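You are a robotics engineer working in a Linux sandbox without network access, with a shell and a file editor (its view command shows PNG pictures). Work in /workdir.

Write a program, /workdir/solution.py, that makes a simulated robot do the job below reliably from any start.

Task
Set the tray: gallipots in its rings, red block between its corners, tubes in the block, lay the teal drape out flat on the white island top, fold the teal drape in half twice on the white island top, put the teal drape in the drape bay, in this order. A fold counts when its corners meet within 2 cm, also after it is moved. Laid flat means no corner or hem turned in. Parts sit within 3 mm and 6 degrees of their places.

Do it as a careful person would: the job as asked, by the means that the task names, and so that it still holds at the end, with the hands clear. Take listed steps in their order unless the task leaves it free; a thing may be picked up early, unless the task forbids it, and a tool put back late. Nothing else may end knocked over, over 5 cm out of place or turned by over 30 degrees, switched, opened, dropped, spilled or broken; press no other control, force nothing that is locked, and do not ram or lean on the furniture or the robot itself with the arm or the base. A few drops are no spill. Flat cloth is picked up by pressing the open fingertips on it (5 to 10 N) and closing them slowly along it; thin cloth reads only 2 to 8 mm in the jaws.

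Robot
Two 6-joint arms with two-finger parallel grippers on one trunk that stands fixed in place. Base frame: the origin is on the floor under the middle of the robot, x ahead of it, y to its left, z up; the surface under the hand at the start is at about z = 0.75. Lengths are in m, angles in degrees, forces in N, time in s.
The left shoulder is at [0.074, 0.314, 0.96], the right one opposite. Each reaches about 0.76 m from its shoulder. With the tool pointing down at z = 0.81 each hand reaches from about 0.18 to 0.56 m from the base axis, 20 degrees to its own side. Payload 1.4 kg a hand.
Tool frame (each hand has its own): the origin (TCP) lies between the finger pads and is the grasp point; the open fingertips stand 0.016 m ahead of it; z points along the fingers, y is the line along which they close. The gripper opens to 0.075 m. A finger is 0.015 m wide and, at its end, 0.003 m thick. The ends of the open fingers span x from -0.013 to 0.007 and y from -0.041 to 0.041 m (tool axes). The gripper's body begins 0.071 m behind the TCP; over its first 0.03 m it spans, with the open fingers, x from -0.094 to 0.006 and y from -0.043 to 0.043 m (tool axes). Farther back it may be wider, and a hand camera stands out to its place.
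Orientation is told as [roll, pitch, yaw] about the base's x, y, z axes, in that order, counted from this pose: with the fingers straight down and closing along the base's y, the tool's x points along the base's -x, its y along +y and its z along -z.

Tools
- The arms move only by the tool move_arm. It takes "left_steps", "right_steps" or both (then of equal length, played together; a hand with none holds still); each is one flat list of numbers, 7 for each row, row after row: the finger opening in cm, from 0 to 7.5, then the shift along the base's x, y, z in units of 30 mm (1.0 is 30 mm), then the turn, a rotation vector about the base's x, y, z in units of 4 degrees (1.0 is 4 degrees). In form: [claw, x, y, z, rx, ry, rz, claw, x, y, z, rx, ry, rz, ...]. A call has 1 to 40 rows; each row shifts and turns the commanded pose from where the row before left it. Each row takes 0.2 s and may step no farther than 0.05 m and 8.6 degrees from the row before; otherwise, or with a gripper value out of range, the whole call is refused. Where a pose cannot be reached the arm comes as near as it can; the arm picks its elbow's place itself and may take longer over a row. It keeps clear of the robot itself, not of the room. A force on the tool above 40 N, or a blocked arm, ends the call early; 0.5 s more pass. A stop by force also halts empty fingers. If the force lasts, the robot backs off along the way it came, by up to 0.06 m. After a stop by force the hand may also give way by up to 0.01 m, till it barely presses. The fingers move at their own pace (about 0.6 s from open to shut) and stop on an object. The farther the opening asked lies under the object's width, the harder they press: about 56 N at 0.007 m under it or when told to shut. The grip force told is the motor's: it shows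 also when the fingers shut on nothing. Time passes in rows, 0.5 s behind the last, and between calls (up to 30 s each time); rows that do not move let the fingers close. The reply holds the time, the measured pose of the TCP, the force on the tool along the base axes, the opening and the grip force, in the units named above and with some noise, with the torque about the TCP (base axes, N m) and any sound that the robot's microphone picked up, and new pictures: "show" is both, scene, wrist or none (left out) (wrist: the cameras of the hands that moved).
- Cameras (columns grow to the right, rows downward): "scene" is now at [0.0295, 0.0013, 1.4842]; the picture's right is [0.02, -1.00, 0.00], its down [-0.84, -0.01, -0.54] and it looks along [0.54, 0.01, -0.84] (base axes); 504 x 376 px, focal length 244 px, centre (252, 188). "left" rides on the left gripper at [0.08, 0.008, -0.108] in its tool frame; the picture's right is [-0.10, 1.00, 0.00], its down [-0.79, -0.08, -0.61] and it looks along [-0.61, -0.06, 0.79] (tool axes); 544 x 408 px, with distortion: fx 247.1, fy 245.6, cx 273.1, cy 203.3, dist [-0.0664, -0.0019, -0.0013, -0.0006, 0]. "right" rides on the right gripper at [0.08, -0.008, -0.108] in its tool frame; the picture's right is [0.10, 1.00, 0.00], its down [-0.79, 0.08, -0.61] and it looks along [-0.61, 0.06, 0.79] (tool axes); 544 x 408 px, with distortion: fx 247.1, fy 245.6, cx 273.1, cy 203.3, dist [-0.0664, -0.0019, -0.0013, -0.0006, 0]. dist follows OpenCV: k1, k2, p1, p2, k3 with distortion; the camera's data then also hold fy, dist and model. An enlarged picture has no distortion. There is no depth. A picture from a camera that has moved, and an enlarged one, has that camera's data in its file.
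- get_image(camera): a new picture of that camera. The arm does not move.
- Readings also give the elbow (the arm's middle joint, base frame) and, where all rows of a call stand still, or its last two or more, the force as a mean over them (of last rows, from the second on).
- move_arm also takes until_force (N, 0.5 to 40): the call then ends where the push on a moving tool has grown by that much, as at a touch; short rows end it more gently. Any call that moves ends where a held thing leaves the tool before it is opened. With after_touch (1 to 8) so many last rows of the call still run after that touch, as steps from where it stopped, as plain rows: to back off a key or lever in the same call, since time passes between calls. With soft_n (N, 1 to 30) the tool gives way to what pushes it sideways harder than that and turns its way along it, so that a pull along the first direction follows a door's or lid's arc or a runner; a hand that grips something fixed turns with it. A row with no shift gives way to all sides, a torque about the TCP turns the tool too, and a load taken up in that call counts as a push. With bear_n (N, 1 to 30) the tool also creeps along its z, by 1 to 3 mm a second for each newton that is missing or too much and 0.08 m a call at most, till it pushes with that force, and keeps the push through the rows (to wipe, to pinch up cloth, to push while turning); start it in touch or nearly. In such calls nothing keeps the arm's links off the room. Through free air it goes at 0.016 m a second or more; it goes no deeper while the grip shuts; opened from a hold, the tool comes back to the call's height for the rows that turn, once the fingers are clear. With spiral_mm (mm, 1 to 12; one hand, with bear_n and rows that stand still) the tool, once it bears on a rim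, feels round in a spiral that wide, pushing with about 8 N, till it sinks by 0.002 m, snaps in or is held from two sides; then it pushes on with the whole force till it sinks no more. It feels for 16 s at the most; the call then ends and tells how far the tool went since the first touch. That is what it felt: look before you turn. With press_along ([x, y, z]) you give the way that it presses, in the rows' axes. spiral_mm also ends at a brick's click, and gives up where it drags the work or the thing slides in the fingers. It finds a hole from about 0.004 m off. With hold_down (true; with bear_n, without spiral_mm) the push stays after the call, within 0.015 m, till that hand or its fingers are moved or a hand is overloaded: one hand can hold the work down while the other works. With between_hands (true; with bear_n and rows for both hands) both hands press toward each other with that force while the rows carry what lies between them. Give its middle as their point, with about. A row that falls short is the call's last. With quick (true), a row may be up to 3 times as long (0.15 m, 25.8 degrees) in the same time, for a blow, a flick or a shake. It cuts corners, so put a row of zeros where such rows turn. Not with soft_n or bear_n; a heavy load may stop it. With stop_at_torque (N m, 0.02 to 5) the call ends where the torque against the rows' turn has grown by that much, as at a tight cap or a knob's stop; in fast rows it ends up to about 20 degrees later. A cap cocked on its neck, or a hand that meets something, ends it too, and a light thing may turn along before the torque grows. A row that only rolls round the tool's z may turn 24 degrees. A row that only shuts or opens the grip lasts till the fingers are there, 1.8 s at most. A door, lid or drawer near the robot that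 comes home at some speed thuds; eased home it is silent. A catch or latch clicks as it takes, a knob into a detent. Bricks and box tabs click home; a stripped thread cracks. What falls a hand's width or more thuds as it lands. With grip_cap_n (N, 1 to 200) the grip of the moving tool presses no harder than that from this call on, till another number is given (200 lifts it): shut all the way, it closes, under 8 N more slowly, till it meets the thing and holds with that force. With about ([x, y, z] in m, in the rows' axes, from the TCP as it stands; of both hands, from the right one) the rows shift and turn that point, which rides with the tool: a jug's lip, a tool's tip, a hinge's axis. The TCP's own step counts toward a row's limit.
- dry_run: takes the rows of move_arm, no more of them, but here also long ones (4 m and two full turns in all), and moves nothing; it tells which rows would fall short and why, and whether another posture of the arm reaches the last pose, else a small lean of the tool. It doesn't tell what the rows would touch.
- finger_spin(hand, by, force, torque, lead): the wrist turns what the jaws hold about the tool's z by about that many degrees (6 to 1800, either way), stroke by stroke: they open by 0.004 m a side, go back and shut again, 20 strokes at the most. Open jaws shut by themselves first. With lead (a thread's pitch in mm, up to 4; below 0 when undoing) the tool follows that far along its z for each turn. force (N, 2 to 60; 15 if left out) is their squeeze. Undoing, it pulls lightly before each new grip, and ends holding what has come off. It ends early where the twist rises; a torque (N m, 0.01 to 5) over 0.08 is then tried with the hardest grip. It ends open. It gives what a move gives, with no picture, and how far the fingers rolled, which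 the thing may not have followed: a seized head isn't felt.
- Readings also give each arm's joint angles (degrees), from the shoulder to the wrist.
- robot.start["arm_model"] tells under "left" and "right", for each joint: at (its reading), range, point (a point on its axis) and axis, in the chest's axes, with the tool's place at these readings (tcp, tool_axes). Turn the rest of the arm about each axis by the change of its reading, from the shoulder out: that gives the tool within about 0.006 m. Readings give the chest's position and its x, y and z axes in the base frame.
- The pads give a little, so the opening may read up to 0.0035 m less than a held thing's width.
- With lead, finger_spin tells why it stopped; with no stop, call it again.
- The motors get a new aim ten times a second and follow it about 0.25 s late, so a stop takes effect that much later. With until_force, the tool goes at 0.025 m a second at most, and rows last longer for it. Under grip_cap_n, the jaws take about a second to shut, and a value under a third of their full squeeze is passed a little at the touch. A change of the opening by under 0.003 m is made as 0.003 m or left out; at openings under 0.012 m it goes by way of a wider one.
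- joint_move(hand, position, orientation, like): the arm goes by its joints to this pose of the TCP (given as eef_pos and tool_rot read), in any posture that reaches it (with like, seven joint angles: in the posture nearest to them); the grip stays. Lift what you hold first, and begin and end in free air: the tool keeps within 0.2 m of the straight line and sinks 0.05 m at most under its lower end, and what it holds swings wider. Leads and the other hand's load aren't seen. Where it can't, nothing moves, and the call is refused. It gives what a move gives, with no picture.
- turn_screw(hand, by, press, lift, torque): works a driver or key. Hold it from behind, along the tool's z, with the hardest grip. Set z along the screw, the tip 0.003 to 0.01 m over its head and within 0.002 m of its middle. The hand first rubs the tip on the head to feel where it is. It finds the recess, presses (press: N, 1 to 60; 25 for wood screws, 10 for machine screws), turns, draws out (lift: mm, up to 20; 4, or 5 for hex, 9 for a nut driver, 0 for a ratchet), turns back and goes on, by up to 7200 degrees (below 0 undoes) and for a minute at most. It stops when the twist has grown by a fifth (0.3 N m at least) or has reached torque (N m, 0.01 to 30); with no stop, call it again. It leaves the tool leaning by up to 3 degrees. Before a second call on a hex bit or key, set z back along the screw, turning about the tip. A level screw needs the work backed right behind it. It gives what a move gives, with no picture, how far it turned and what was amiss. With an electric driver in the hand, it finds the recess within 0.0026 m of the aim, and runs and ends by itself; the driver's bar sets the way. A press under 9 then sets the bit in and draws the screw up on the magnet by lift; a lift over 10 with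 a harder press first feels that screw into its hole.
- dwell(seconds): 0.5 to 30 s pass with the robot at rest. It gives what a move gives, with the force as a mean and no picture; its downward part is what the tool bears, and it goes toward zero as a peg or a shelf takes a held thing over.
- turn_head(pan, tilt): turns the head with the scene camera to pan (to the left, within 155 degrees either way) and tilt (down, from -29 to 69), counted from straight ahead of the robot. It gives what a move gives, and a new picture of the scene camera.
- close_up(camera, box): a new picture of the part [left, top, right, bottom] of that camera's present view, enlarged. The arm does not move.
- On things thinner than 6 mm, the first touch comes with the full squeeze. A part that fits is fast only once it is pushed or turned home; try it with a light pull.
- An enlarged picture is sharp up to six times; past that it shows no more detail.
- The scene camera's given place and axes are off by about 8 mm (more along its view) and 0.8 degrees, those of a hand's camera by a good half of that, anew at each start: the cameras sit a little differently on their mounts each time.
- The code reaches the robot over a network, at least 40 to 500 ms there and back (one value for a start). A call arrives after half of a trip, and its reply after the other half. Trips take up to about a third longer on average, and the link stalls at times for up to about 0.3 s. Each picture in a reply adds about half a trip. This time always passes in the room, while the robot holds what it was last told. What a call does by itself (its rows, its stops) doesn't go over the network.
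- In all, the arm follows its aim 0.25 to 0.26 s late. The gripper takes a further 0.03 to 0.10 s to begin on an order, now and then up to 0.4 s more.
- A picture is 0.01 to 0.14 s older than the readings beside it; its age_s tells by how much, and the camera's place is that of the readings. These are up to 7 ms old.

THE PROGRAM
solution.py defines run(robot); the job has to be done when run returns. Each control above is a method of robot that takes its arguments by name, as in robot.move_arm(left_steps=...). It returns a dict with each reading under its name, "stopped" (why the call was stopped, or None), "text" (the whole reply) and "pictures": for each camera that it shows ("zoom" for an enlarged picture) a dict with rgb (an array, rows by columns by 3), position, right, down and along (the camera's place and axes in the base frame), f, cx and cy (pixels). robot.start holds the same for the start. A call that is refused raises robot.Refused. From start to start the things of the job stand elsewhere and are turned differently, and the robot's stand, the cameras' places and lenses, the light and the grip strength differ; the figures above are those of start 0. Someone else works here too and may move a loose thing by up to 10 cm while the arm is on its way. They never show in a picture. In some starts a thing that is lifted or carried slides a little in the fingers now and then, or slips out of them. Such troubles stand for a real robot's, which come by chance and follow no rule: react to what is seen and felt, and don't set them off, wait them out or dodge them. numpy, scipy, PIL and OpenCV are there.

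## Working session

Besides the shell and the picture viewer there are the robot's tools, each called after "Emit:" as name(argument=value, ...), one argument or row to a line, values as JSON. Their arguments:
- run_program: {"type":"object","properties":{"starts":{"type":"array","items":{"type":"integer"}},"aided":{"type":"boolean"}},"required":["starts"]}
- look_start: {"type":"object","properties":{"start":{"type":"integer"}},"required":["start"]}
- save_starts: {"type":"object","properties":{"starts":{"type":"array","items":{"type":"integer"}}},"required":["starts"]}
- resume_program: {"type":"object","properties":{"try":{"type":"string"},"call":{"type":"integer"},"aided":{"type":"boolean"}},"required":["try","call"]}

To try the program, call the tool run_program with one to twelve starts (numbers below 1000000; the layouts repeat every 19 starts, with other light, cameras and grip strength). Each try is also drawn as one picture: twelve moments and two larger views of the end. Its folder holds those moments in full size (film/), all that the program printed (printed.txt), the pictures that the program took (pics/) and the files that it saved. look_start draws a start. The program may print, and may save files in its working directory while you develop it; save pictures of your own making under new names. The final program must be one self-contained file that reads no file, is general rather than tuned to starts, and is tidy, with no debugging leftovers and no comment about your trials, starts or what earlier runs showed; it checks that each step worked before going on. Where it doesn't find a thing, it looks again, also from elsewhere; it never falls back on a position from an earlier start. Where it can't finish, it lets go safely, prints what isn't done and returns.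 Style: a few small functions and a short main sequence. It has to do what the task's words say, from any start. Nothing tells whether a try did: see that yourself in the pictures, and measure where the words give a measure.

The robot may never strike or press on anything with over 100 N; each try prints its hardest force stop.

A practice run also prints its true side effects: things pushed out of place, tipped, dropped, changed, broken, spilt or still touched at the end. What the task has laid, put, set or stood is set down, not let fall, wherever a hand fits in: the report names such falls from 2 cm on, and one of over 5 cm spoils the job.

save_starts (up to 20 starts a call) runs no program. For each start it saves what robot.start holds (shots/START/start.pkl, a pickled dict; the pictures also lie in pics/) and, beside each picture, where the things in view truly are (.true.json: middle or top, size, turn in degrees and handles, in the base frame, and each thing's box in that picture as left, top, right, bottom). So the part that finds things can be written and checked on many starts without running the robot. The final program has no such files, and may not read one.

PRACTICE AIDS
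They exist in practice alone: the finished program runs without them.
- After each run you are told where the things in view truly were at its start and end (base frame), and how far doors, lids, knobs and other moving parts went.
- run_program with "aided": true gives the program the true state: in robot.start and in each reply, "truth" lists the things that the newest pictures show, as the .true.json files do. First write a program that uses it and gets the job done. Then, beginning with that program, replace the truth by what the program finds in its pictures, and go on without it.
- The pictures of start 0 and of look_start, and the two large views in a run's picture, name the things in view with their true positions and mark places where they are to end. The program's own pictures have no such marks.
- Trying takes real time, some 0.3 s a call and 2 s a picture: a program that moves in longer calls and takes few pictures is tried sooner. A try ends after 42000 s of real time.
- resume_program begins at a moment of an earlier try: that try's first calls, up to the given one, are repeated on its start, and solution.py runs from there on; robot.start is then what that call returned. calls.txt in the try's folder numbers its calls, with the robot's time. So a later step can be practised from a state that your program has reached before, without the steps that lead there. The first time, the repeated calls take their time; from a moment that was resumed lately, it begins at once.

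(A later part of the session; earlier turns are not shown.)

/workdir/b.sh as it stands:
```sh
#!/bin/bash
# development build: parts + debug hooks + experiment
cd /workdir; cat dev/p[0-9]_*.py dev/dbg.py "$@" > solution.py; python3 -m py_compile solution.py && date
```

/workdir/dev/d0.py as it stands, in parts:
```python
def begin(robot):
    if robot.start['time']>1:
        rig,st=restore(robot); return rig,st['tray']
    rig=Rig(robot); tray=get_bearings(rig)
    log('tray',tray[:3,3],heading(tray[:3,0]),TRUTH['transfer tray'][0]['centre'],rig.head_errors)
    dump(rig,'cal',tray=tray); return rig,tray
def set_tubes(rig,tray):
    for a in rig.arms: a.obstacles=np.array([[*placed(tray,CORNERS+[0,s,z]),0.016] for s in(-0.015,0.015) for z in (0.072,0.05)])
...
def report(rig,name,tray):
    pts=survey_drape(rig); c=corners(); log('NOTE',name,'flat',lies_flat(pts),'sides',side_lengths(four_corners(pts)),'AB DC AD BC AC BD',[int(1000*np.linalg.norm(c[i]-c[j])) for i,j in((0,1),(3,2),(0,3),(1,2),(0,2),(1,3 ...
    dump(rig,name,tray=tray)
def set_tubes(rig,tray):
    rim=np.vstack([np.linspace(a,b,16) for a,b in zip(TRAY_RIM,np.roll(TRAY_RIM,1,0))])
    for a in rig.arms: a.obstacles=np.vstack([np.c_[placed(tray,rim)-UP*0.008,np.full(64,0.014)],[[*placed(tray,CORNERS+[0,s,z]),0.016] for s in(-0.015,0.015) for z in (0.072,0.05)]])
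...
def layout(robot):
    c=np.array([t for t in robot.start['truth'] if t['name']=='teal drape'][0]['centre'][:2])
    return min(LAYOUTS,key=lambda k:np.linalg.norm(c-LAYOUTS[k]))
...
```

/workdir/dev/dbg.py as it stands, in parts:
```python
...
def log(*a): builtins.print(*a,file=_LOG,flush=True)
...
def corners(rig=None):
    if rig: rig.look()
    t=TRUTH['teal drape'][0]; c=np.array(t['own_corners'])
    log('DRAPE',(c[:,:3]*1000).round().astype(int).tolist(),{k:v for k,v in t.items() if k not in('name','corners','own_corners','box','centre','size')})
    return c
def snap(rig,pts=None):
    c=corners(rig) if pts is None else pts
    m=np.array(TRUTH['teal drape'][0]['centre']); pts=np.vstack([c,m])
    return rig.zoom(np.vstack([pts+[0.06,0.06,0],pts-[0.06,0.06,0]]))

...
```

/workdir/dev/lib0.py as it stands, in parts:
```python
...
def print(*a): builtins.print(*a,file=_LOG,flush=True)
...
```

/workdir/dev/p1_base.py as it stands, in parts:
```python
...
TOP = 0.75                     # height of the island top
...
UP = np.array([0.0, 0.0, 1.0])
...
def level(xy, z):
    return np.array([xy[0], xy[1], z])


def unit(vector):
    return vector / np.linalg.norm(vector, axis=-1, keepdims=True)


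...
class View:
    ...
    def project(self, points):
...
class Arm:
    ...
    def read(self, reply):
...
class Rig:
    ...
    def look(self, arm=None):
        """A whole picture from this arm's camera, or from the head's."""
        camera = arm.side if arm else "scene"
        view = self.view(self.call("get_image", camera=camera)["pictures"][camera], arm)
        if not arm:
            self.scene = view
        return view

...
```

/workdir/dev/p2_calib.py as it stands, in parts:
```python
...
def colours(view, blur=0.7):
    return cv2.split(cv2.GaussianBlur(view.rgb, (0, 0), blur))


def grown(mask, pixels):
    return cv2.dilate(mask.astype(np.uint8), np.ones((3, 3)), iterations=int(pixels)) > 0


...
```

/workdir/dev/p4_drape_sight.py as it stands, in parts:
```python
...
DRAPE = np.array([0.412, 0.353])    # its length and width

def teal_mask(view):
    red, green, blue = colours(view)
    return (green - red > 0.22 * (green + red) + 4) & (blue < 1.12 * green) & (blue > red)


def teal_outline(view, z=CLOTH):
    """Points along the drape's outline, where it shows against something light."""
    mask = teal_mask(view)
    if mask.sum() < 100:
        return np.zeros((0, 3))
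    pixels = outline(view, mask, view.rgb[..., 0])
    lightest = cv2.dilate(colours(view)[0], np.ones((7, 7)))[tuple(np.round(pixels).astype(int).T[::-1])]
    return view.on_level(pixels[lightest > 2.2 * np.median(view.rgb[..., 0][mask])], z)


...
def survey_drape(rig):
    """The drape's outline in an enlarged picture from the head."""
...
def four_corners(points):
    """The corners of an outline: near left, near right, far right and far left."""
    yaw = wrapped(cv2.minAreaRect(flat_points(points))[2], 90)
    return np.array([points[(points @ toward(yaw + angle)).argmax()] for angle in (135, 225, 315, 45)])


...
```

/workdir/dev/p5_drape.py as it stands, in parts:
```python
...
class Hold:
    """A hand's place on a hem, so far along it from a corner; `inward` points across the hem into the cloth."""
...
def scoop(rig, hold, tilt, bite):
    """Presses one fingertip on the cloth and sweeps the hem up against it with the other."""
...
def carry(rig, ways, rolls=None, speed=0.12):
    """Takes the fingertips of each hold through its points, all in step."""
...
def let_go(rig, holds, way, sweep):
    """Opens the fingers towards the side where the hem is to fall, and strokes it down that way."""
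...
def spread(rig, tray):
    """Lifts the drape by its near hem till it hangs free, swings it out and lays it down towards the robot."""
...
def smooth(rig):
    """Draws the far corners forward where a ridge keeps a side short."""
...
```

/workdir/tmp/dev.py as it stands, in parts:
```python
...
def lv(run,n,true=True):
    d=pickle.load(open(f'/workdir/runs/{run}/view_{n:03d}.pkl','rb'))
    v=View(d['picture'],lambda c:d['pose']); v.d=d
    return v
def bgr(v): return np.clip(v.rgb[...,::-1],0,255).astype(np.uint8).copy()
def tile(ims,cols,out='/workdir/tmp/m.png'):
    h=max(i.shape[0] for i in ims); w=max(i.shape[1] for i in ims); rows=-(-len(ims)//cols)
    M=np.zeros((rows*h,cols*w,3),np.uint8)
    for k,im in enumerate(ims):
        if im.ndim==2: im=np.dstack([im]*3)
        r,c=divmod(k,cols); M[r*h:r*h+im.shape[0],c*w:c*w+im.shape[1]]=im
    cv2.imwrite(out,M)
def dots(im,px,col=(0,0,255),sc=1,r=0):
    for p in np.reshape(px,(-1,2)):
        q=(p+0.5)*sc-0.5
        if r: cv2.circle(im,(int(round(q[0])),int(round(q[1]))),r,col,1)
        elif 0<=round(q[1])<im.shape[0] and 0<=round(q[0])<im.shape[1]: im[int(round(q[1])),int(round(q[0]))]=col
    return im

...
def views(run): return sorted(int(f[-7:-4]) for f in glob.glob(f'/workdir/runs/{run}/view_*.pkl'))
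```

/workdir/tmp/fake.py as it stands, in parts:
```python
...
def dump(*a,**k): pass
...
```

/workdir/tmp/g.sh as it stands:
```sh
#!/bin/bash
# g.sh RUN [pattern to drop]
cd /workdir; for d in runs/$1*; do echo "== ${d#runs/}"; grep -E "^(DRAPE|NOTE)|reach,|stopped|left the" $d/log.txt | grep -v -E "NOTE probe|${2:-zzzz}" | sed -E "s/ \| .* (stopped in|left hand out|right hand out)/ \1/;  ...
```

View /workdir/tmp/m.png

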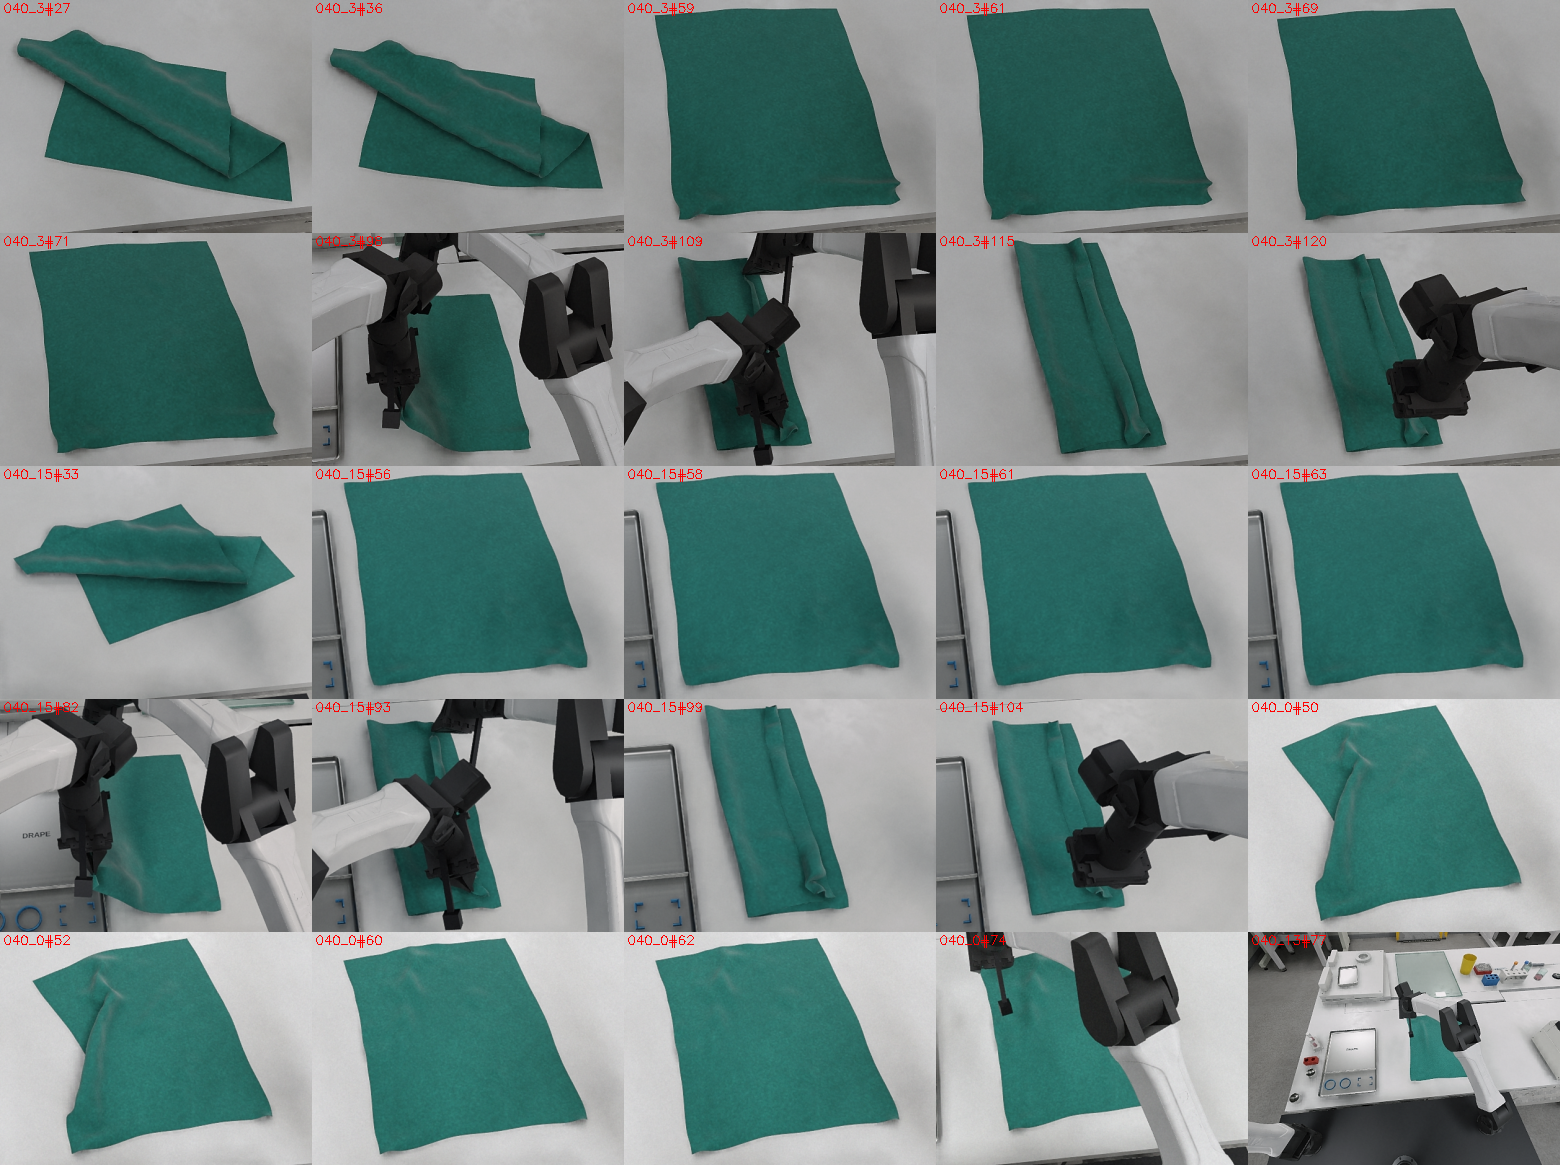

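```bash
cd /workdir && cat > tmp/a1.py <<'E'
exec(open('/workdir/tmp/dev.py').read())
ims=[]
for run in ('040_start0','040_start4','040_start10','040_start13'):
    V=[n for n in views(run) if lv(run,n).d['side']=='right'][-5:-2]
    for n in V:
        v=lv(run,n); im=bgr(v); pts=teal_outline(v); c=np.array(v.d['truth']['teal drape'][0]['own_corners'])
        dots(im,v.project(pts)); dots(im,v.project(c[3]),(255,0,0),r=4)
        k=pts[(pts@[-1,-1,0]).argmin()] if len(pts) else None
        near=pts[np.linalg.norm(pts-c[3],axis=1)<0.06]
        print(run,n,'cam',v.origin,'true',c[3],'seen',k,len(near),np.degrees(v.d['state'][1]['angles'][2]).round())
        ims.append(im[:230])
tile(ims,3)
E
python3 tmp/a1.py
```

```text
040_start0 64 cam [ 0.4817 -0.0821  0.8698] true [ 0.666 -0.059  0.751] seen [ 0.6518 -0.0657  0.752 ] 40 57.0
040_start0 66 cam [ 0.4461 -0.0848  0.9419] true [ 0.666 -0.059  0.751] seen [ 0.6688 -0.067   0.752 ] 89 64.0
040_start0 68 cam [ 0.4776 -0.0916  0.871 ] true [ 0.666 -0.059  0.751] seen [ 0.645  -0.0684  0.752 ] 29 60.0
040_start4 57 cam [ 0.4831 -0.0915  0.8573] true [ 0.683 -0.073  0.751] seen [ 0.6229 -0.0736  0.752 ] 0 62.0
040_start4 59 cam [ 0.4454 -0.0908  0.927 ] true [ 0.683 -0.073  0.751] seen [ 0.6726 -0.0692  0.752 ] 39 70.0
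040_start4 61 cam [ 0.4839 -0.0915  0.8573] true [ 0.683 -0.073  0.751] seen [ 0.618  -0.0764  0.752 ] 0 63.0
040_start10 57 cam [ 0.4766 -0.093   0.8707] true [ 0.683 -0.072  0.751] seen [ 0.6638 -0.0845  0.752 ] 45 57.0
040_start10 59 cam [ 0.4374 -0.0985  0.9366] true [ 0.683 -0.072  0.751] seen [ 0.6819 -0.0845  0.752 ] 74 66.0
040_start10 61 cam [ 0.4799 -0.102   0.8723] true [ 0.683 -0.072  0.751] seen [ 0.674 -0.085  0.752] 37 56.0
040_start13 68 cam [ 0.4896 -0.0895  0.8555] true [ 0.688 -0.081  0.751] seen [ 0.6237 -0.0952  0.752 ] 0 60.0
040_start13 70 cam [ 0.4518 -0.0867  0.9242] true [ 0.688 -0.081  0.751] seen [ 0.6832 -0.0917  0.752 ] 41 68.0
040_start13 72 cam [ 0.492  -0.0875  0.8554] true [ 0.688 -0.081  0.751] seen [ 0.6267 -0.0978  0.752 ] 0 60.0
```

View /workdir/tmp/m.png

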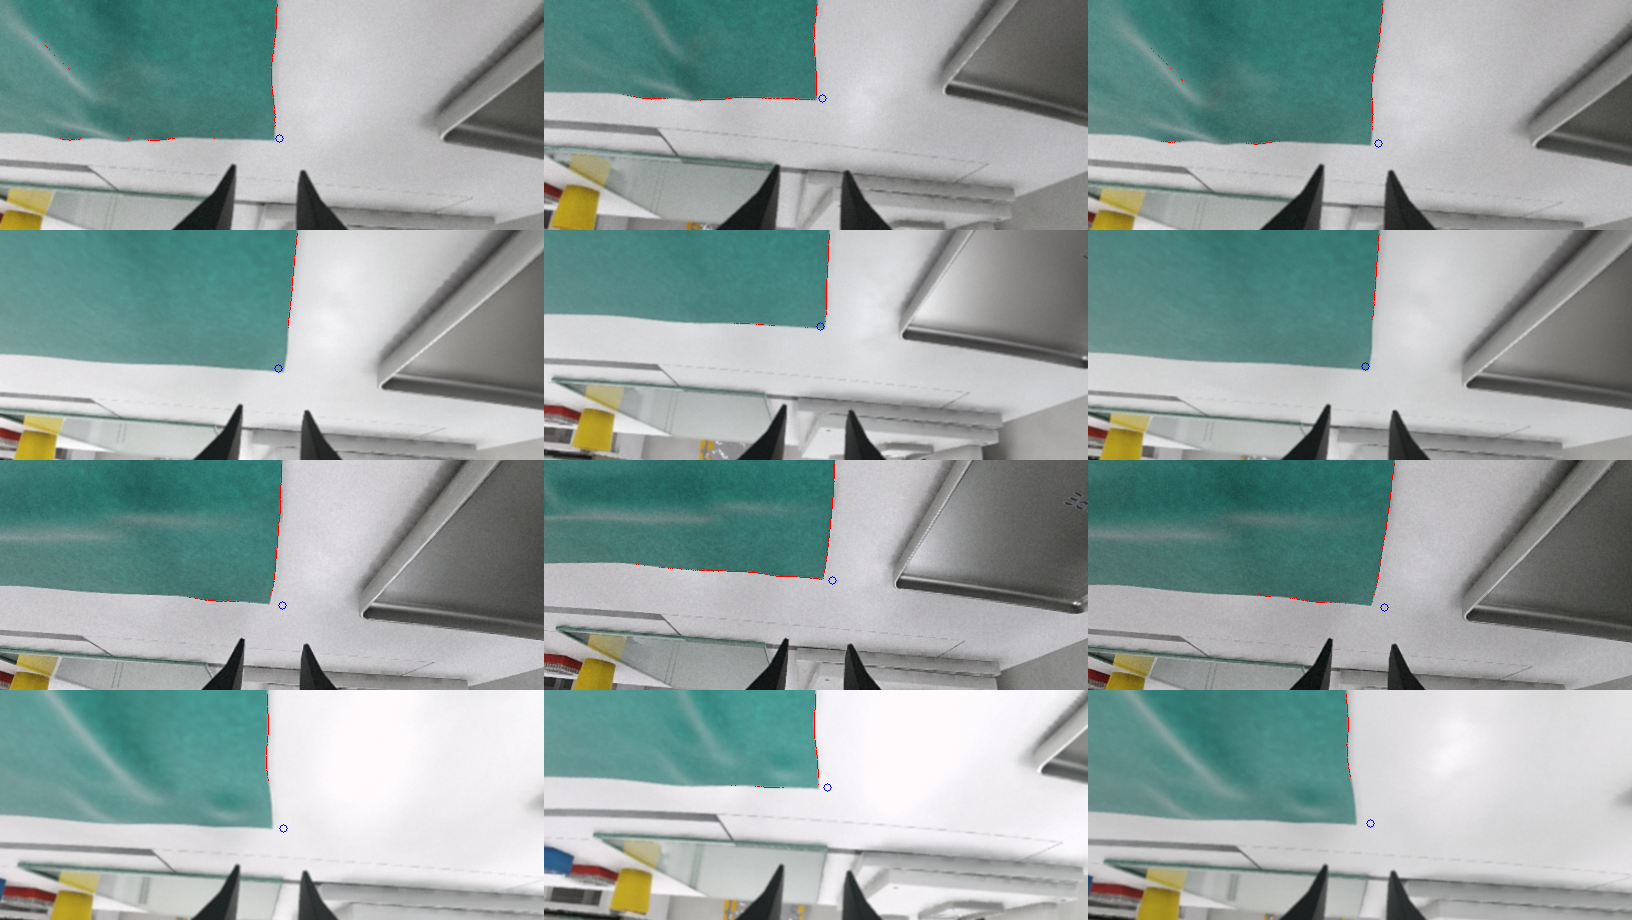

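```bash
cd /workdir && python3 - <<'E'
s=open('dev/p4_drape_sight.py').read()
old=s[s.index('def teal_mask'):s.index('def teal_outline')]
new='''def teal_mask(view):
    """The drape's pixels, with those that its sheen makes pale."""
    red, green, blue = colours(view)
    hue, strength = (blue < 1.12 * green) & (blue > red), (green - red - 4) / (green + red + 1)
    _, labels = cv2.connectedComponents((hue & (strength > 0.075)).astype(np.uint8))
    sure = np.bincount(labels[hue & (strength > 0.22)], minlength=labels.max() + 1)
    return (sure > np.maximum(20, 0.15 * np.bincount(labels.ravel())))[labels] & (labels > 0)


'''
s=s.replace(old,new)
open('dev/p4_drape_sight.py','w').write(s)
E
python3 tmp/a1.py; cat > tmp/a2.py <<'E'
exec(open('/workdir/tmp/dev.py').read())
# old vs new mask over many saved views: share of new-only pixels
import random
out=[]
for run in sorted(glob.glob('/workdir/runs/0[34]*')):
    run=run.split('/')[-1]
    if run<'036': continue
    for n in views(run)[::3]:
        v=lv(run,n); r,g,b=colours(v); old=(g-r>0.22*(g+r)+4)&(b<1.12*g)&(b>r); new=teal_mask(v)
        out.append(((new&~grown(old,3)).sum(),(old&~new).sum(),run,n))
out.sort(reverse=True); ims=[]
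for o in out[:8]+sorted(out,key=lambda o:-o[1])[:4]:
    v=lv(o[2],o[3]); im=bgr(v); m=teal_mask(v); im[m^(~grown(~m,1))]=(0,0,255); ims.append(cv2.resize(im,None,fx=.7,fy=.7)); print(o,end=' ')
tile(ims,4)
E
python3 tmp/a2.py
```

```text
040_start0 64 cam [ 0.4817 -0.0821  0.8698] true [ 0.666 -0.059  0.751] seen [ 0.6687 -0.0633  0.752 ] 113 57.0
040_start0 66 cam [ 0.4461 -0.0848  0.9419] true [ 0.666 -0.059  0.751] seen [ 0.6674 -0.0655  0.752 ] 94 64.0
040_start0 68 cam [ 0.4776 -0.0916  0.871 ] true [ 0.666 -0.059  0.751] seen [ 0.6687 -0.0664  0.752 ] 106 60.0
040_start4 57 cam [ 0.4831 -0.0915  0.8573] true [ 0.683 -0.073  0.751] seen [ 0.6857 -0.068   0.752 ] 114 62.0
040_start4 59 cam [ 0.4454 -0.0908  0.927 ] true [ 0.683 -0.073  0.751] seen [ 0.6845 -0.0687  0.752 ] 99 70.0
040_start4 61 cam [ 0.4839 -0.0915  0.8573] true [ 0.683 -0.073  0.751] seen [ 0.6885 -0.0712  0.752 ] 113 63.0
040_start10 57 cam [ 0.4766 -0.093   0.8707] true [ 0.683 -0.072  0.751] seen [ 0.6801 -0.0843  0.752 ] 88 57.0
040_start10 59 cam [ 0.4374 -0.0985  0.9366] true [ 0.683 -0.072  0.751] seen [ 0.6818 -0.0842  0.752 ] 75 66.0
040_start10 61 cam [ 0.4799 -0.102   0.8723] true [ 0.683 -0.072  0.751] seen [ 0.6814 -0.0862  0.752 ] 89 56.0
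040_start13 68 cam [ 0.4896 -0.0895  0.8555] true [ 0.688 -0.081  0.751] seen [ 0.6877 -0.092   0.752 ] 95 60.0
040_start13 70 cam [ 0.4518 -0.0867  0.9242] true [ 0.688 -0.081  0.751] seen [ 0.6892 -0.0917  0.752 ] 85 68.0
040_start13 72 cam [ 0.492  -0.0875  0.8554] true [ 0.688 -0.081  0.751] seen [ 0.6904 -0.0946  0.752 ] 95 60.0
(np.int64(16506), np.int64(0), '040_start4', 65) (np.int64(14369), np.int64(0), '040_start13', 72) (np.int64(12968), np.int64(0), '038_start9', 75) (np.int64(12574), np.int64(0), '036_start9', 67) (np.int64(11398), np.int64(0), '038_start2', 75) (np.int64(10855), np.int64(0), '038_start5', 142) (np.int64(10739), np.int64(0), '038_start14', 82) (np.int64(9956), np.int64(17), '039_start9', 29) (np.int64(0), np.int64(374), '040_start15', 11) (np.int64(204), np.int64(94), '040_start13', 5) (np.int64(35), np.int64(64), '039_start9', 11) (np.int64(30), np.int64(60), '037_start9', 11) 
```

View /workdir/tmp/m.png

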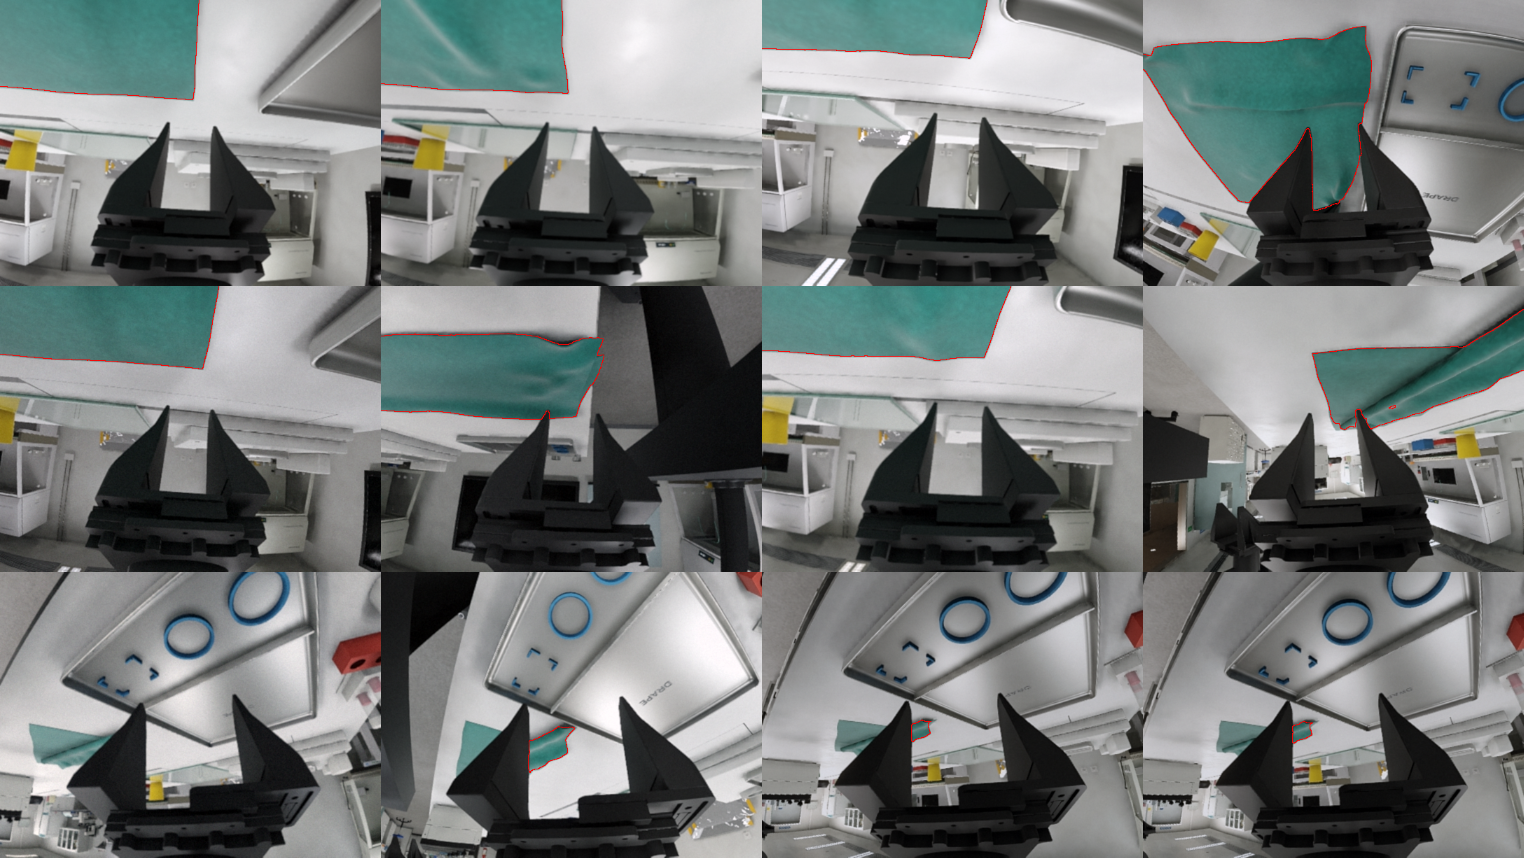

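```bash
cd /workdir && sed -i 's/0.15 \* np.bincount(labels.ravel())/0.02 * np.bincount(labels.ravel())/' dev/p4_drape_sight.py && cat > dev/e19.py <<'E'
VAR=dict(a=(.02,6,-24,0),b=(.006,-24,-42,0),c=(.015,-24,-42,0),d=(.014,6,-24,15),e=(.014,-24,-42,15))
def run(robot):
    k=layout(robot); order={1:'abcde',6:'deabc',7:'cdeba',12:'ebdca'}.get(k,'abcde')
    rig,tray=begin(robot); set_tubes(rig,tray)
    try:
        spread(rig,tray); report(rig,'laid',tray)
        smooth(rig); report(rig,'flat',tray)
        near,_,_,far=four_corners(survey_drape(rig)); along=unit(far-near); way=np.cross(along,UP)
        back=min(-0.105,tray[1,3]-0.2)-near[1]+0.027+0.08
        L,R=holds=[Hold(rig.left,near,along,0.03,way,1,roll=6),Hold(rig.right,far,-along,0.03,way,1,lean=35,roll=-24)]
        for h in holds[::-1]:
            scoop(rig,h,1,0.027); carry(rig,{h:[h.start+UP*0.015]},speed=0.08)
        dump(rig,'held',tray=tray,holds=[{a:b for a,b in h.__dict__.items() if a!='arm'} for h in holds])
        span,half=np.linalg.norm(L.start-R.start),DRAPE[1]/2-0.027; leans=L.lean,R.lean
        for i,v in enumerate(order):
            slack,L.roll,R.roll,out=VAR[v]; L.lean,R.lean=leans[0]+out,leans[1]-out
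            carry(rig,{h:h.start+h.along*slack/2+np.outer([0,-0.3*back,-back],way)+np.outer([0.06,half*0.8,half],UP) for h in holds})
            log('NOTE variant',v); c=corners(rig); free={L:level(c[1],TOP),R:level(c[2],TOP)}
            ends={h:free[h]+h.along*h.reach-way*(h.taken+0.005) for h in holds}
            closer=max(0,np.linalg.norm(ends[L]-ends[R])-span)/2
            carry(rig,{h:ends[h]+(closer+slack/2)*h.along+half*(np.outer([.95,.68,.42,.2],UP)-np.outer([.9,.45,.22,.07],way)) for h in holds},speed=0.1)
            L.lean,R.lean=leans
            carry(rig,{h:[ends[h]+closer*h.along+UP*0.012] for h in holds},speed=0.1)
            log('NOTE tips',[h.tip for h in holds]); snap(rig); rig.look(L.arm)
            if i<len(order)-1:
                L.roll,R.roll=6,-24
                carry(rig,{h:[ends[h]+half*(UP*.68-way*.45),h.start-way*back*.5+UP*half*.7,h.start-way*0.02+UP*0.03,h.start+UP*0.012] for h in holds})
                c=corners(rig)
                sh=level(c[1],TOP)-way*DRAPE[1]+way*L.taken-L.start; sh=way*(sh@way)
                for h in holds: h.start=h.start+sh
                back+=sh@way
                carry(rig,{h:[h.start+UP*0.012] for h in holds})
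        let_go(rig,holds,way,0.015); report(rig,'fold1',tray)
    except Failed as e:
        import traceback; log('NOTE FAILED',e,[fr.name for fr in traceback.extract_tb(e.__traceback__)]); snap(rig)
E
./b.sh dev/d0.py dev/e19.py
```

```text
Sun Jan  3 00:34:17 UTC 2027
```

Emit:
run_program(
  starts=[1,6,7,12],
  aided=true,
)

```text
start 1: the program ran to its end; ended at 160 s after 74 calls; force stops 0; side effects: et drape is still touched; picture: runs/041_start1/film.png
truly, at the start (base frame, m): steel gallipot middle [0.282, 0.377, 0.765], turned 84.0 degrees; steel gallipot middle [0.344, 0.351, 0.765], turned -84.0 degrees; red tube block middle [0.429, 0.376, 0.764], turned -93.0 degrees; flushing tube middle [0.496, 0.386, 0.794], turned -88.0 degrees; flushing tube middle [0.54, 0.387, 0.794], turned -88.0 degrees; teal drape middle [0.413, -0.225, 0.756], its own corners [[0.325, -0.072, 0.751], [0.269, -0.42, 0.751], [0.482, -0.356, 0.751], [0.538, -0.023, 0.752]], 47% lying open; white island top top [0.475, -0.165, 0.75], turned -90.0 degrees; drape bay top [0.486, 0.18, 0.754], turned -90.0 degrees; transfer tray middle [0.428, 0.18, 0.76], turned -90.0 degrees; white tube stand middle [0.518, 0.387, 0.763], turned -88.0 degrees; island labels drawer middle [0.36, 0.115, 0.617], slid to 0.0 (shut 0.0, open 0.361)
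truly, at the end (base frame, m): steel gallipot middle [0.282, 0.377, 0.765], turned 84.0 degrees; steel gallipot middle [0.344, 0.351, 0.765], turned -84.0 degrees; red tube block middle [0.429, 0.376, 0.764], turned -93.0 degrees; flushing tube middle [0.496, 0.386, 0.794], turned -88.0 degrees; flushing tube middle [0.54, 0.387, 0.794], turned -88.0 degrees; teal drape middle [0.487, -0.259, 0.751], its own corners [[0.296, -0.063, 0.751], [0.268, -0.416, 0.753], [0.68, -0.439, 0.751], [0.665, -0.119, 0.766]], 96% lying open; white island top top [0.475, -0.165, 0.75], turned -90.0 degrees; drape bay top [0.486, 0.18, 0.754], turned -90.0 degrees; island fourth cable flap middle [0.808, -0.013, 0.742], turned to -0.0 degrees (shut 0.0, open 95.0); transfer tray middle [0.428, 0.18, 0.76], turned -90.0 degrees; island labels drawer middle [0.36, 0.115, 0.617], slid to 0.0 (shut 0.0, open 0.361); island third cable flap middle [0.832, -0.538, 0.742], turned to -0.0 degrees (shut 0.0, open 95.0)
truly, parts that move: island labels drawer slides from 0 (shut) to 361 (open) mm: 0 at the start, 0 to 0 on the way, 0 at the end; island denuding drawer slides from 0 (shut) to 361 (open) mm: 0 at the start, 0 to 0 on the way, 0 at the end; yellow carry incubator lid turns from 0 (shut) to 95 (open) degrees: -0 at the start, -0 to -0 on the way, -0 at the end; island tissue drawer slides from 0 (shut) to 361 (open) mm: 0 at the start, 0 to 0 on the way, 0 at the end; island blocks drawer slides from 0 (shut) to 361 (open) mm: 0 at the start, 0 to 0 on the way, 0 at the end; yellow carry incubator power switch turns from -11 (shut) to 11 (open) degrees: -11 at the start, -11 to -11 on the way, -11 at the end; island fourth cable flap turns from 0 (shut) to 95 (open) degrees: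 -0 at the start, -0 to -0 on the way, -0 at the end; island third cable flap turns from 0 (shut) to 95 (open) degrees: -0 at the start, -0 to -0 on the way, -0 at the end

start 6: the program ran to its end; ended at 228 s after 103 calls; force stops 0; side effects: et drape is still touched; picture: runs/041_start6/film.png
truly, at the start (base frame, m): steel gallipot middle [0.335, 0.45, 0.765], turned -66.0 degrees; steel gallipot middle [0.407, 0.444, 0.765], turned -100.0 degrees; red tube block middle [0.478, 0.443, 0.764], turned -91.0 degrees; flushing tube middle [0.542, 0.437, 0.794], turned -93.0 degrees; flushing tube middle [0.586, 0.435, 0.794], turned -93.0 degrees; teal drape middle [0.432, -0.176, 0.756], its own corners [[0.348, -0.021, 0.751], [0.283, -0.368, 0.751], [0.497, -0.309, 0.751], [0.562, 0.022, 0.751]], 48% lying open; white island top top [0.525, -0.115, 0.75], turned -90.0 degrees; drape bay top [0.536, 0.23, 0.754], turned -90.0 degrees; transfer tray middle [0.478, 0.23, 0.76], turned -90.0 degrees; island labels drawer middle [0.41, 0.165, 0.617], slid to 0.0 (shut 0.0, open 0.361); white tube stand middle [0.564, 0.436, 0.763], turned -93.0 degrees
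truly, at the end (base frame, m): teal drape middle [0.504, -0.066, 0.753], its own corners [[0.329, 0.1, 0.78], [0.277, -0.208, 0.758], [0.687, -0.262, 0.751], [0.691, 0.077, 0.761]], 94% lying open; white island top top [0.525, -0.115, 0.75], turned -90.0 degrees; island fourth cable flap middle [0.858, 0.037, 0.742], turned to -0.0 degrees (shut 0.0, open 95.0); island labels drawer middle [0.41, 0.165, 0.617], slid to 0.0 (shut 0.0, open 0.361); transfer tray middle [0.478, 0.23, 0.76], turned -90.0 degrees; island tissue drawer middle [0.402, 0.165, 0.428], slid to 0.0 (shut 0.0, open 0.361)
truly, parts that move: island labels drawer slides from 0 (shut) to 361 (open) mm: 0 at the start, 0 to 0 on the way, 0 at the end; island denuding drawer slides from 0 (shut) to 361 (open) mm: 0 at the start, 0 to 0 on the way, 0 at the end; yellow carry incubator lid turns from 0 (shut) to 95 (open) degrees: -0 at the start, -0 to -0 on the way, -0 at the end; island tissue drawer slides from 0 (shut) to 361 (open) mm: 0 at the start, 0 to 0 on the way, 0 at the end; island blocks drawer slides from 0 (shut) to 361 (open) mm: 0 at the start, 0 to 0 on the way, 0 at the end; island fourth cable flap turns from 0 (shut) to 95 (open) degrees: -0 at the start, -0 to -0 on the way, -0 at the end; island third cable flap turns from 0 (shut) to 95 (open) degrees: -0 at the start, -0 to -0 on the way, -0 at the end

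start 7: the program ran to its end; ended at 218 s after 100 calls; force stops 0; side effects: et drape is still touched; picture: runs/041_start7/film.png
truly, at the start (base frame, m): steel gallipot middle [0.292, 0.447, 0.765], turned -98.0 degrees; steel gallipot middle [0.354, 0.402, 0.765], turned -90.0 degrees; red tube block middle [0.469, 0.431, 0.764], turned -92.0 degrees; flushing tube middle [0.595, 0.449, 0.794], turned -102.0 degrees; flushing tube middle [0.638, 0.44, 0.794], turned -102.0 degrees; teal drape middle [0.428, -0.198, 0.756], its own corners [[0.322, -0.057, 0.751], [0.308, -0.41, 0.751], [0.512, -0.32, 0.751], [0.527, 0.017, 0.751]], 47% lying open; white island top top [0.525, -0.115, 0.75], turned -90.0 degrees; drape bay top [0.536, 0.23, 0.754], turned -90.0 degrees; transfer tray middle [0.478, 0.23, 0.76], turned -90.0 degrees; island labels drawer middle [0.41, 0.165, 0.617], slid to 0.0 (shut 0.0, open 0.361)
truly, at the end (base frame, m): teal drape middle [0.479, -0.047, 0.755], its own corners [[0.304, 0.089, 0.781], [0.255, -0.192, 0.751], [0.668, -0.234, 0.751], [0.672, 0.112, 0.77]], 92% lying open; white island top top [0.525, -0.115, 0.75], turned -90.0 degrees; island labels drawer middle [0.41, 0.165, 0.617], slid to 0.0 (shut 0.0, open 0.361); transfer tray middle [0.478, 0.23, 0.76], turned -90.0 degrees; island fourth cable flap middle [0.858, 0.037, 0.742], turned to -0.0 degrees (shut 0.0, open 95.0); white tube stand middle [0.617, 0.445, 0.763], turned -102.0 degrees; island tissue drawer middle [0.402, 0.165, 0.428], slid to 0.0 (shut 0.0, open 0.361)
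truly, parts that move: island labels drawer slides from 0 (shut) to 361 (open) mm: 0 at the start, 0 to 0 on the way, 0 at the end; island denuding drawer slides from 0 (shut) to 361 (open) mm: 0 at the start, 0 to 0 on the way, 0 at the end; yellow carry incubator lid turns from 0 (shut) to 95 (open) degrees: -0 at the start, -0 to -0 on the way, -0 at the end; island tissue drawer slides from 0 (shut) to 361 (open) mm: 0 at the start, 0 to 0 on the way, 0 at the end; island blocks drawer slides from 0 (shut) to 361 (open) mm: 0 at the start, 0 to 0 on the way, 0 at the end; island fourth cable flap turns from 0 (shut) to 95 (open) degrees: -0 at the start, -0 to -0 on the way, -0 at the end; island third cable flap turns from 0 (shut) to 95 (open) degrees: -0 at the start, -0 to -0 on the way, -0 at the end

start 12: the program ran to its end; ended at 226 s after 122 calls; force stops 0; side effects: none; picture: runs/041_start12/film.png
truly, at the start (base frame, m): steel gallipot middle [0.283, 0.428, 0.765], turned 62.0 degrees; steel gallipot middle [0.395, 0.436, 0.765], turned -93.0 degrees; red tube block middle [0.462, 0.448, 0.764], turned -90.0 degrees; flushing tube middle [0.583, 0.406, 0.794], turned -89.0 degrees; flushing tube middle [0.627, 0.407, 0.794], turned -89.0 degrees; teal drape middle [0.436, -0.18, 0.756], its own corners [[0.328, -0.041, 0.751], [0.319, -0.394, 0.751], [0.522, -0.301, 0.751], [0.532, 0.036, 0.751]], 48% lying open; white island top top [0.475, -0.115, 0.75], turned -90.0 degrees; drape bay top [0.486, 0.23, 0.754], turned -90.0 degrees; transfer tray middle [0.428, 0.23, 0.76], turned -90.0 degrees; island labels drawer middle [0.36, 0.165, 0.617], slid to 0.0 (shut 0.0, open 0.361)
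truly, at the end (base frame, m): steel gallipot middle [0.283, 0.428, 0.765], turned 62.0 degrees; steel gallipot middle [0.395, 0.436, 0.765], turned -93.0 degrees; red tube block middle [0.462, 0.448, 0.764], turned -90.0 degrees; flushing tube middle [0.583, 0.406, 0.794], turned -89.0 degrees; flushing tube middle [0.627, 0.407, 0.794], turned -89.0 degrees; teal drape middle [0.498, -0.14, 0.753], its own corners [[0.301, -0.193, 0.786], [0.282, -0.2, 0.751], [0.693, -0.242, 0.751], [0.68, -0.232, 0.77]], 51% lying open; white island top top [0.475, -0.115, 0.75], turned -90.0 degrees; drape bay top [0.486, 0.23, 0.754], turned -90.0 degrees; yellow carry incubator lid middle [0.329, -0.855, 0.913], turned to -0.0 degrees (shut 0.0, open 95.0); island denuding drawer middle [0.36, -0.445, 0.617], slid to 0.0 (shut 0.0, open 0.361); yellow carry incubator middle [0.34, -0.855, 0.838], turned 90.0 degrees; transfer tray middle [0.428, 0.23, 0.76], turned -90.0 degrees; yellow carry incubator latch middle [0.447, -0.855, 0.933], turned to 0.0 degrees (shut 0.0, open 90.0)
truly, parts that move: island labels drawer slides from 0 (shut) to 361 (open) mm: 0 at the start, 0 to 0 on the way, 0 at the end; yellow carry incubator lid turns from 0 (shut) to 95 (open) degrees: -0 at the start, -0 to -0 on the way, -0 at the end; island denuding drawer slides from 0 (shut) to 361 (open) mm: 0 at the start, 0 to 0 on the way, 0 at the end; yellow carry incubator latch turns from 0 (shut) to 90 (open) degrees: 0 at the start, 0 to 0 on the way, 0 at the end; island tissue drawer slides from 0 (shut) to 361 (open) mm: 0 at the start, 0 to 0 on the way, 0 at the end; island blocks drawer slides from 0 (shut) to 361 (open) mm: 0 at the start, 0 to 0 on the way, 0 at the end; island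 fourth cable flap turns from 0 (shut) to 95 (open) degrees: -0 at the start, -0 to -0 on the way, -0 at the end; island third cable flap turns from 0 (shut) to 95 (open) degrees: -0 at the start, -0 to -0 on the way, -0 at the end
```

```bash
cd /workdir; tmp/g.sh 041 "NOTE (slide|\{|press)|laid flat"; python3 - <<'E'
exec(open('/workdir/tmp/dev.py').read())
import re
ims=[]
for run in ('041_start12','041_start6','041_start7'):
    L=open(f'runs/{run}/log.txt').read().split('\n'); v=None
    for i,l in enumerate(L):
        if 'variant' in l: v=l[-1]
        if l.startswith('NOTE tips'):
            ns=[int(re.match(r'#(\d+)',x)[1]) for x in L[i:i+6] if x.startswith('#')][1:3]
            for n in ns:
                im=cv2.resize(bgr(lv(run,n)),(378,282)); cv2.putText(im,f'{run[9:]} {v}',(3,14),0,0.55,(0,0,255)); ims.append(im)
ims.append(cv2.resize(bgr(lv('041_start12',views('041_start12')[-1])),(378,282)))
tile(ims,4)
E
```

```text
== 041_start1
scoop left .0026 taken .0271 reach .0309
scoop right .0019 taken .0262 reach .0299
DRAPE 271 -81 753 248 -427 751 656 -462 751 682 -107 751 .761 .99 
flat flat True sides .3468 .4082 .3526 .4084 AB DC AD BC AC BD 346 355 411 409 541 539 
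scoop right .0022 taken .0248 reach .0259
#65 move_arm t=152.0 left hand out of reach row 3 row 3: the arm would meet the other arm; short by .003 m and .0 degrees 
FAILED the drape's hem was not where it had been seen 'run' 'scoop' 'look_at_hem' 
DRAPE 296 -63 751 268 -416 753 680 -439 751 665 -119 766 .768 .96 
== 041_start12
scoop left .0026 taken .0297 reach .0326
scoop right .0017 taken .0266 reach .0288
DRAPE 274 -92 755 271 -434 754 683 -447 751 680 -104 751 .769 .95 
flat flat True sides .342 .4104 .3399 .4034 AB DC AD BC AC BD 342 343 406 412 541 525 
scoop right .002 taken .0238 reach .0198
scoop left .0023 taken .0256 reach .0306
#70 move_arm t=139.3 right hand out of reach row 8 row 8: the arm would meet the other arm; short by .013 m and .0 degrees 
variant e
DRAPE 294 -44 880 252 -283 752 663 -328 751 666 -77 889 .908 .75 
tips .299 -.2706 .7627 .6336 -.2994 .7561 
DRAPE 285 -285 767 247 -296 751 662 -330 751 647 -314 766 .778 .48 
DRAPE 284 -107 766 248 -287 752 661 -331 751 671 -129 771 .792 .64 
variant b
DRAPE 288 -11 898 281 -267 751 695 -257 751 669 -45 900 .908 .69 
tips .3241 -.2415 .7633 .6647 -.2281 .7625 
DRAPE 309 -255 769 286 -265 752 701 -271 751 680 -244 774 .778 .48 
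DRAPE 296 44 762 284 -263 752 700 -265 751 673 18 771 .779 .87 
variant d
DRAPE 291 -13 895 272 -234 752 688 -250 751 666 -42 908 .913 .66 
tips .3144 -.2065 .763 .6572 -.2199 .7646 
DRAPE 286 -199 763 273 -234 751 688 -254 751 673 -233 775 .78 .48 
DRAPE 291 68 767 285 -236 752 702 -227 751 674 39 773 .779 .85 
variant c
DRAPE 293 -15 907 285 -225 752 701 -221 751 667 -44 908 .913 .61 
tips .3281 -.1977 .7655 .6697 -.1916 .7611 
DRAPE 301 -194 769 288 -221 751 705 -234 751 686 -207 773 .777 .49 
DRAPE 292 94 768 285 -217 752 701 -224 751 676 67 775 .778 .89 
variant a
DRAPE 293 -15 902 281 -205 752 696 -220 751 665 -41 911 .914 .6 
tips .322 -.1759 .7634 .6634 -.1904 .7611 
DRAPE 295 -178 767 282 -201 751 697 -231 751 680 -204 773 .777 .51 
DRAPE 301 -193 786 282 -200 751 693 -242 751 680 -232 770 .786 .51 
fold1 flat False sides .1596 .4126 .1673 .4336 AB DC AD BC AC BD 40 25 381 413 396 399 
== 041_start6
scoop left .009 taken .0281 reach .0293
scoop right .0018 taken .026 reach .0322
DRAPE 285 -87 751 266 -429 756 673 -446 751 673 -90 751 .771 .98 
DRAPE 287 -70 751 268 -419 757 676 -451 751 699 -95 751 .76 1.0 
flat flat True sides .3508 .4062 .355 .4116 AB DC AD BC AC BD 349 356 412 409 544 539 
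scoop right .0021 taken .024 reach .0237
scoop left .0023 taken .0255 reach .0324
variant d
DRAPE 314 -14 905 270 -258 757 678 -308 751 674 -35 887 .916 .77 
tips .312 -.2307 .7647 .6539 -.2753 .7654 
DRAPE 291 -222 771 273 -266 758 682 -309 751 663 -252 763 .783 .5 
DRAPE 308 -82 775 272 -263 757 682 -309 751 678 -103 757 .782 .58 
variant e
DRAPE 316 -18 906 275 -230 757 684 -277 751 673 -32 891 .919 .71 
tips .316 -.1995 .7625 .6595 -.246 .7653 
DRAPE 295 -194 772 278 -236 758 686 -283 751 666 -222 766 .777 .5 
DRAPE 318 68 775 277 -234 757 686 -283 751 683 50 757 .78 .94 
variant a
DRAPE 320 -14 911 276 -207 758 684 -266 751 669 -31 893 .915 .67 
tips .3163 -.1764 .7613 .6556 -.2338 .7619 
DRAPE 297 -171 772 275 -208 756 682 -277 751 667 -214 756 .778 .51 
DRAPE 329 100 780 277 -208 758 687 -262 751 691 77 761 .784 .94 
FAILED the drape is out of the right arm's reach 'run' 'carry' 'ease' 
DRAPE 329 100 780 277 -208 758 687 -262 751 691 77 761 .784 .94 
== 041_start7
scoop left .002 taken .0277 reach .0303
#37 move_arm t=87.5 stopped in row 2 right hand : the held thing left the tool
scoop right .0 taken .0255 reach .0286
scoop right .0028 taken .0292 reach .0294
DRAPE 282 -75 751 287 -422 752 693 -424 751 686 -68 751 .763 .98 
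flat flat True sides .3444 .3999 .3524 .4014 AB DC AD BC AC BD 347 356 404 406 539 533 
scoop right .0016 taken .0252 reach .0294
clearance .03
scoop left .002 taken .0238 reach .0244
variant c
DRAPE 308 -12 919 254 -228 751 664 -280 751 666 0 895 .919 .75 
tips .2925 -.2032 .7653 .6223 -.25 .7644 
DRAPE 287 -196 780 259 -243 751 667 -283 751 650 -217 763 .785 .51 
DRAPE 310 -88 782 259 -242 751 666 -283 751 675 -76 751 .786 .6 
variant d
DRAPE 309 -11 913 250 -183 751 658 -245 751 660 2 882 .921 .65 
tips .2858 -.1551 .7627 .6165 -.2133 .7629 
DRAPE 278 -153 779 250 -191 751 662 -240 751 626 -183 767 .779 .52 
DRAPE 304 89 781 255 -192 751 668 -234 751 672 112 770 .788 .91 
FAILED the drape is out of the right arm's reach 'run' 'carry' 'ease' 
DRAPE 304 89 781 255 -192 751 668 -234 751 672 112 770 .788 .92 
```

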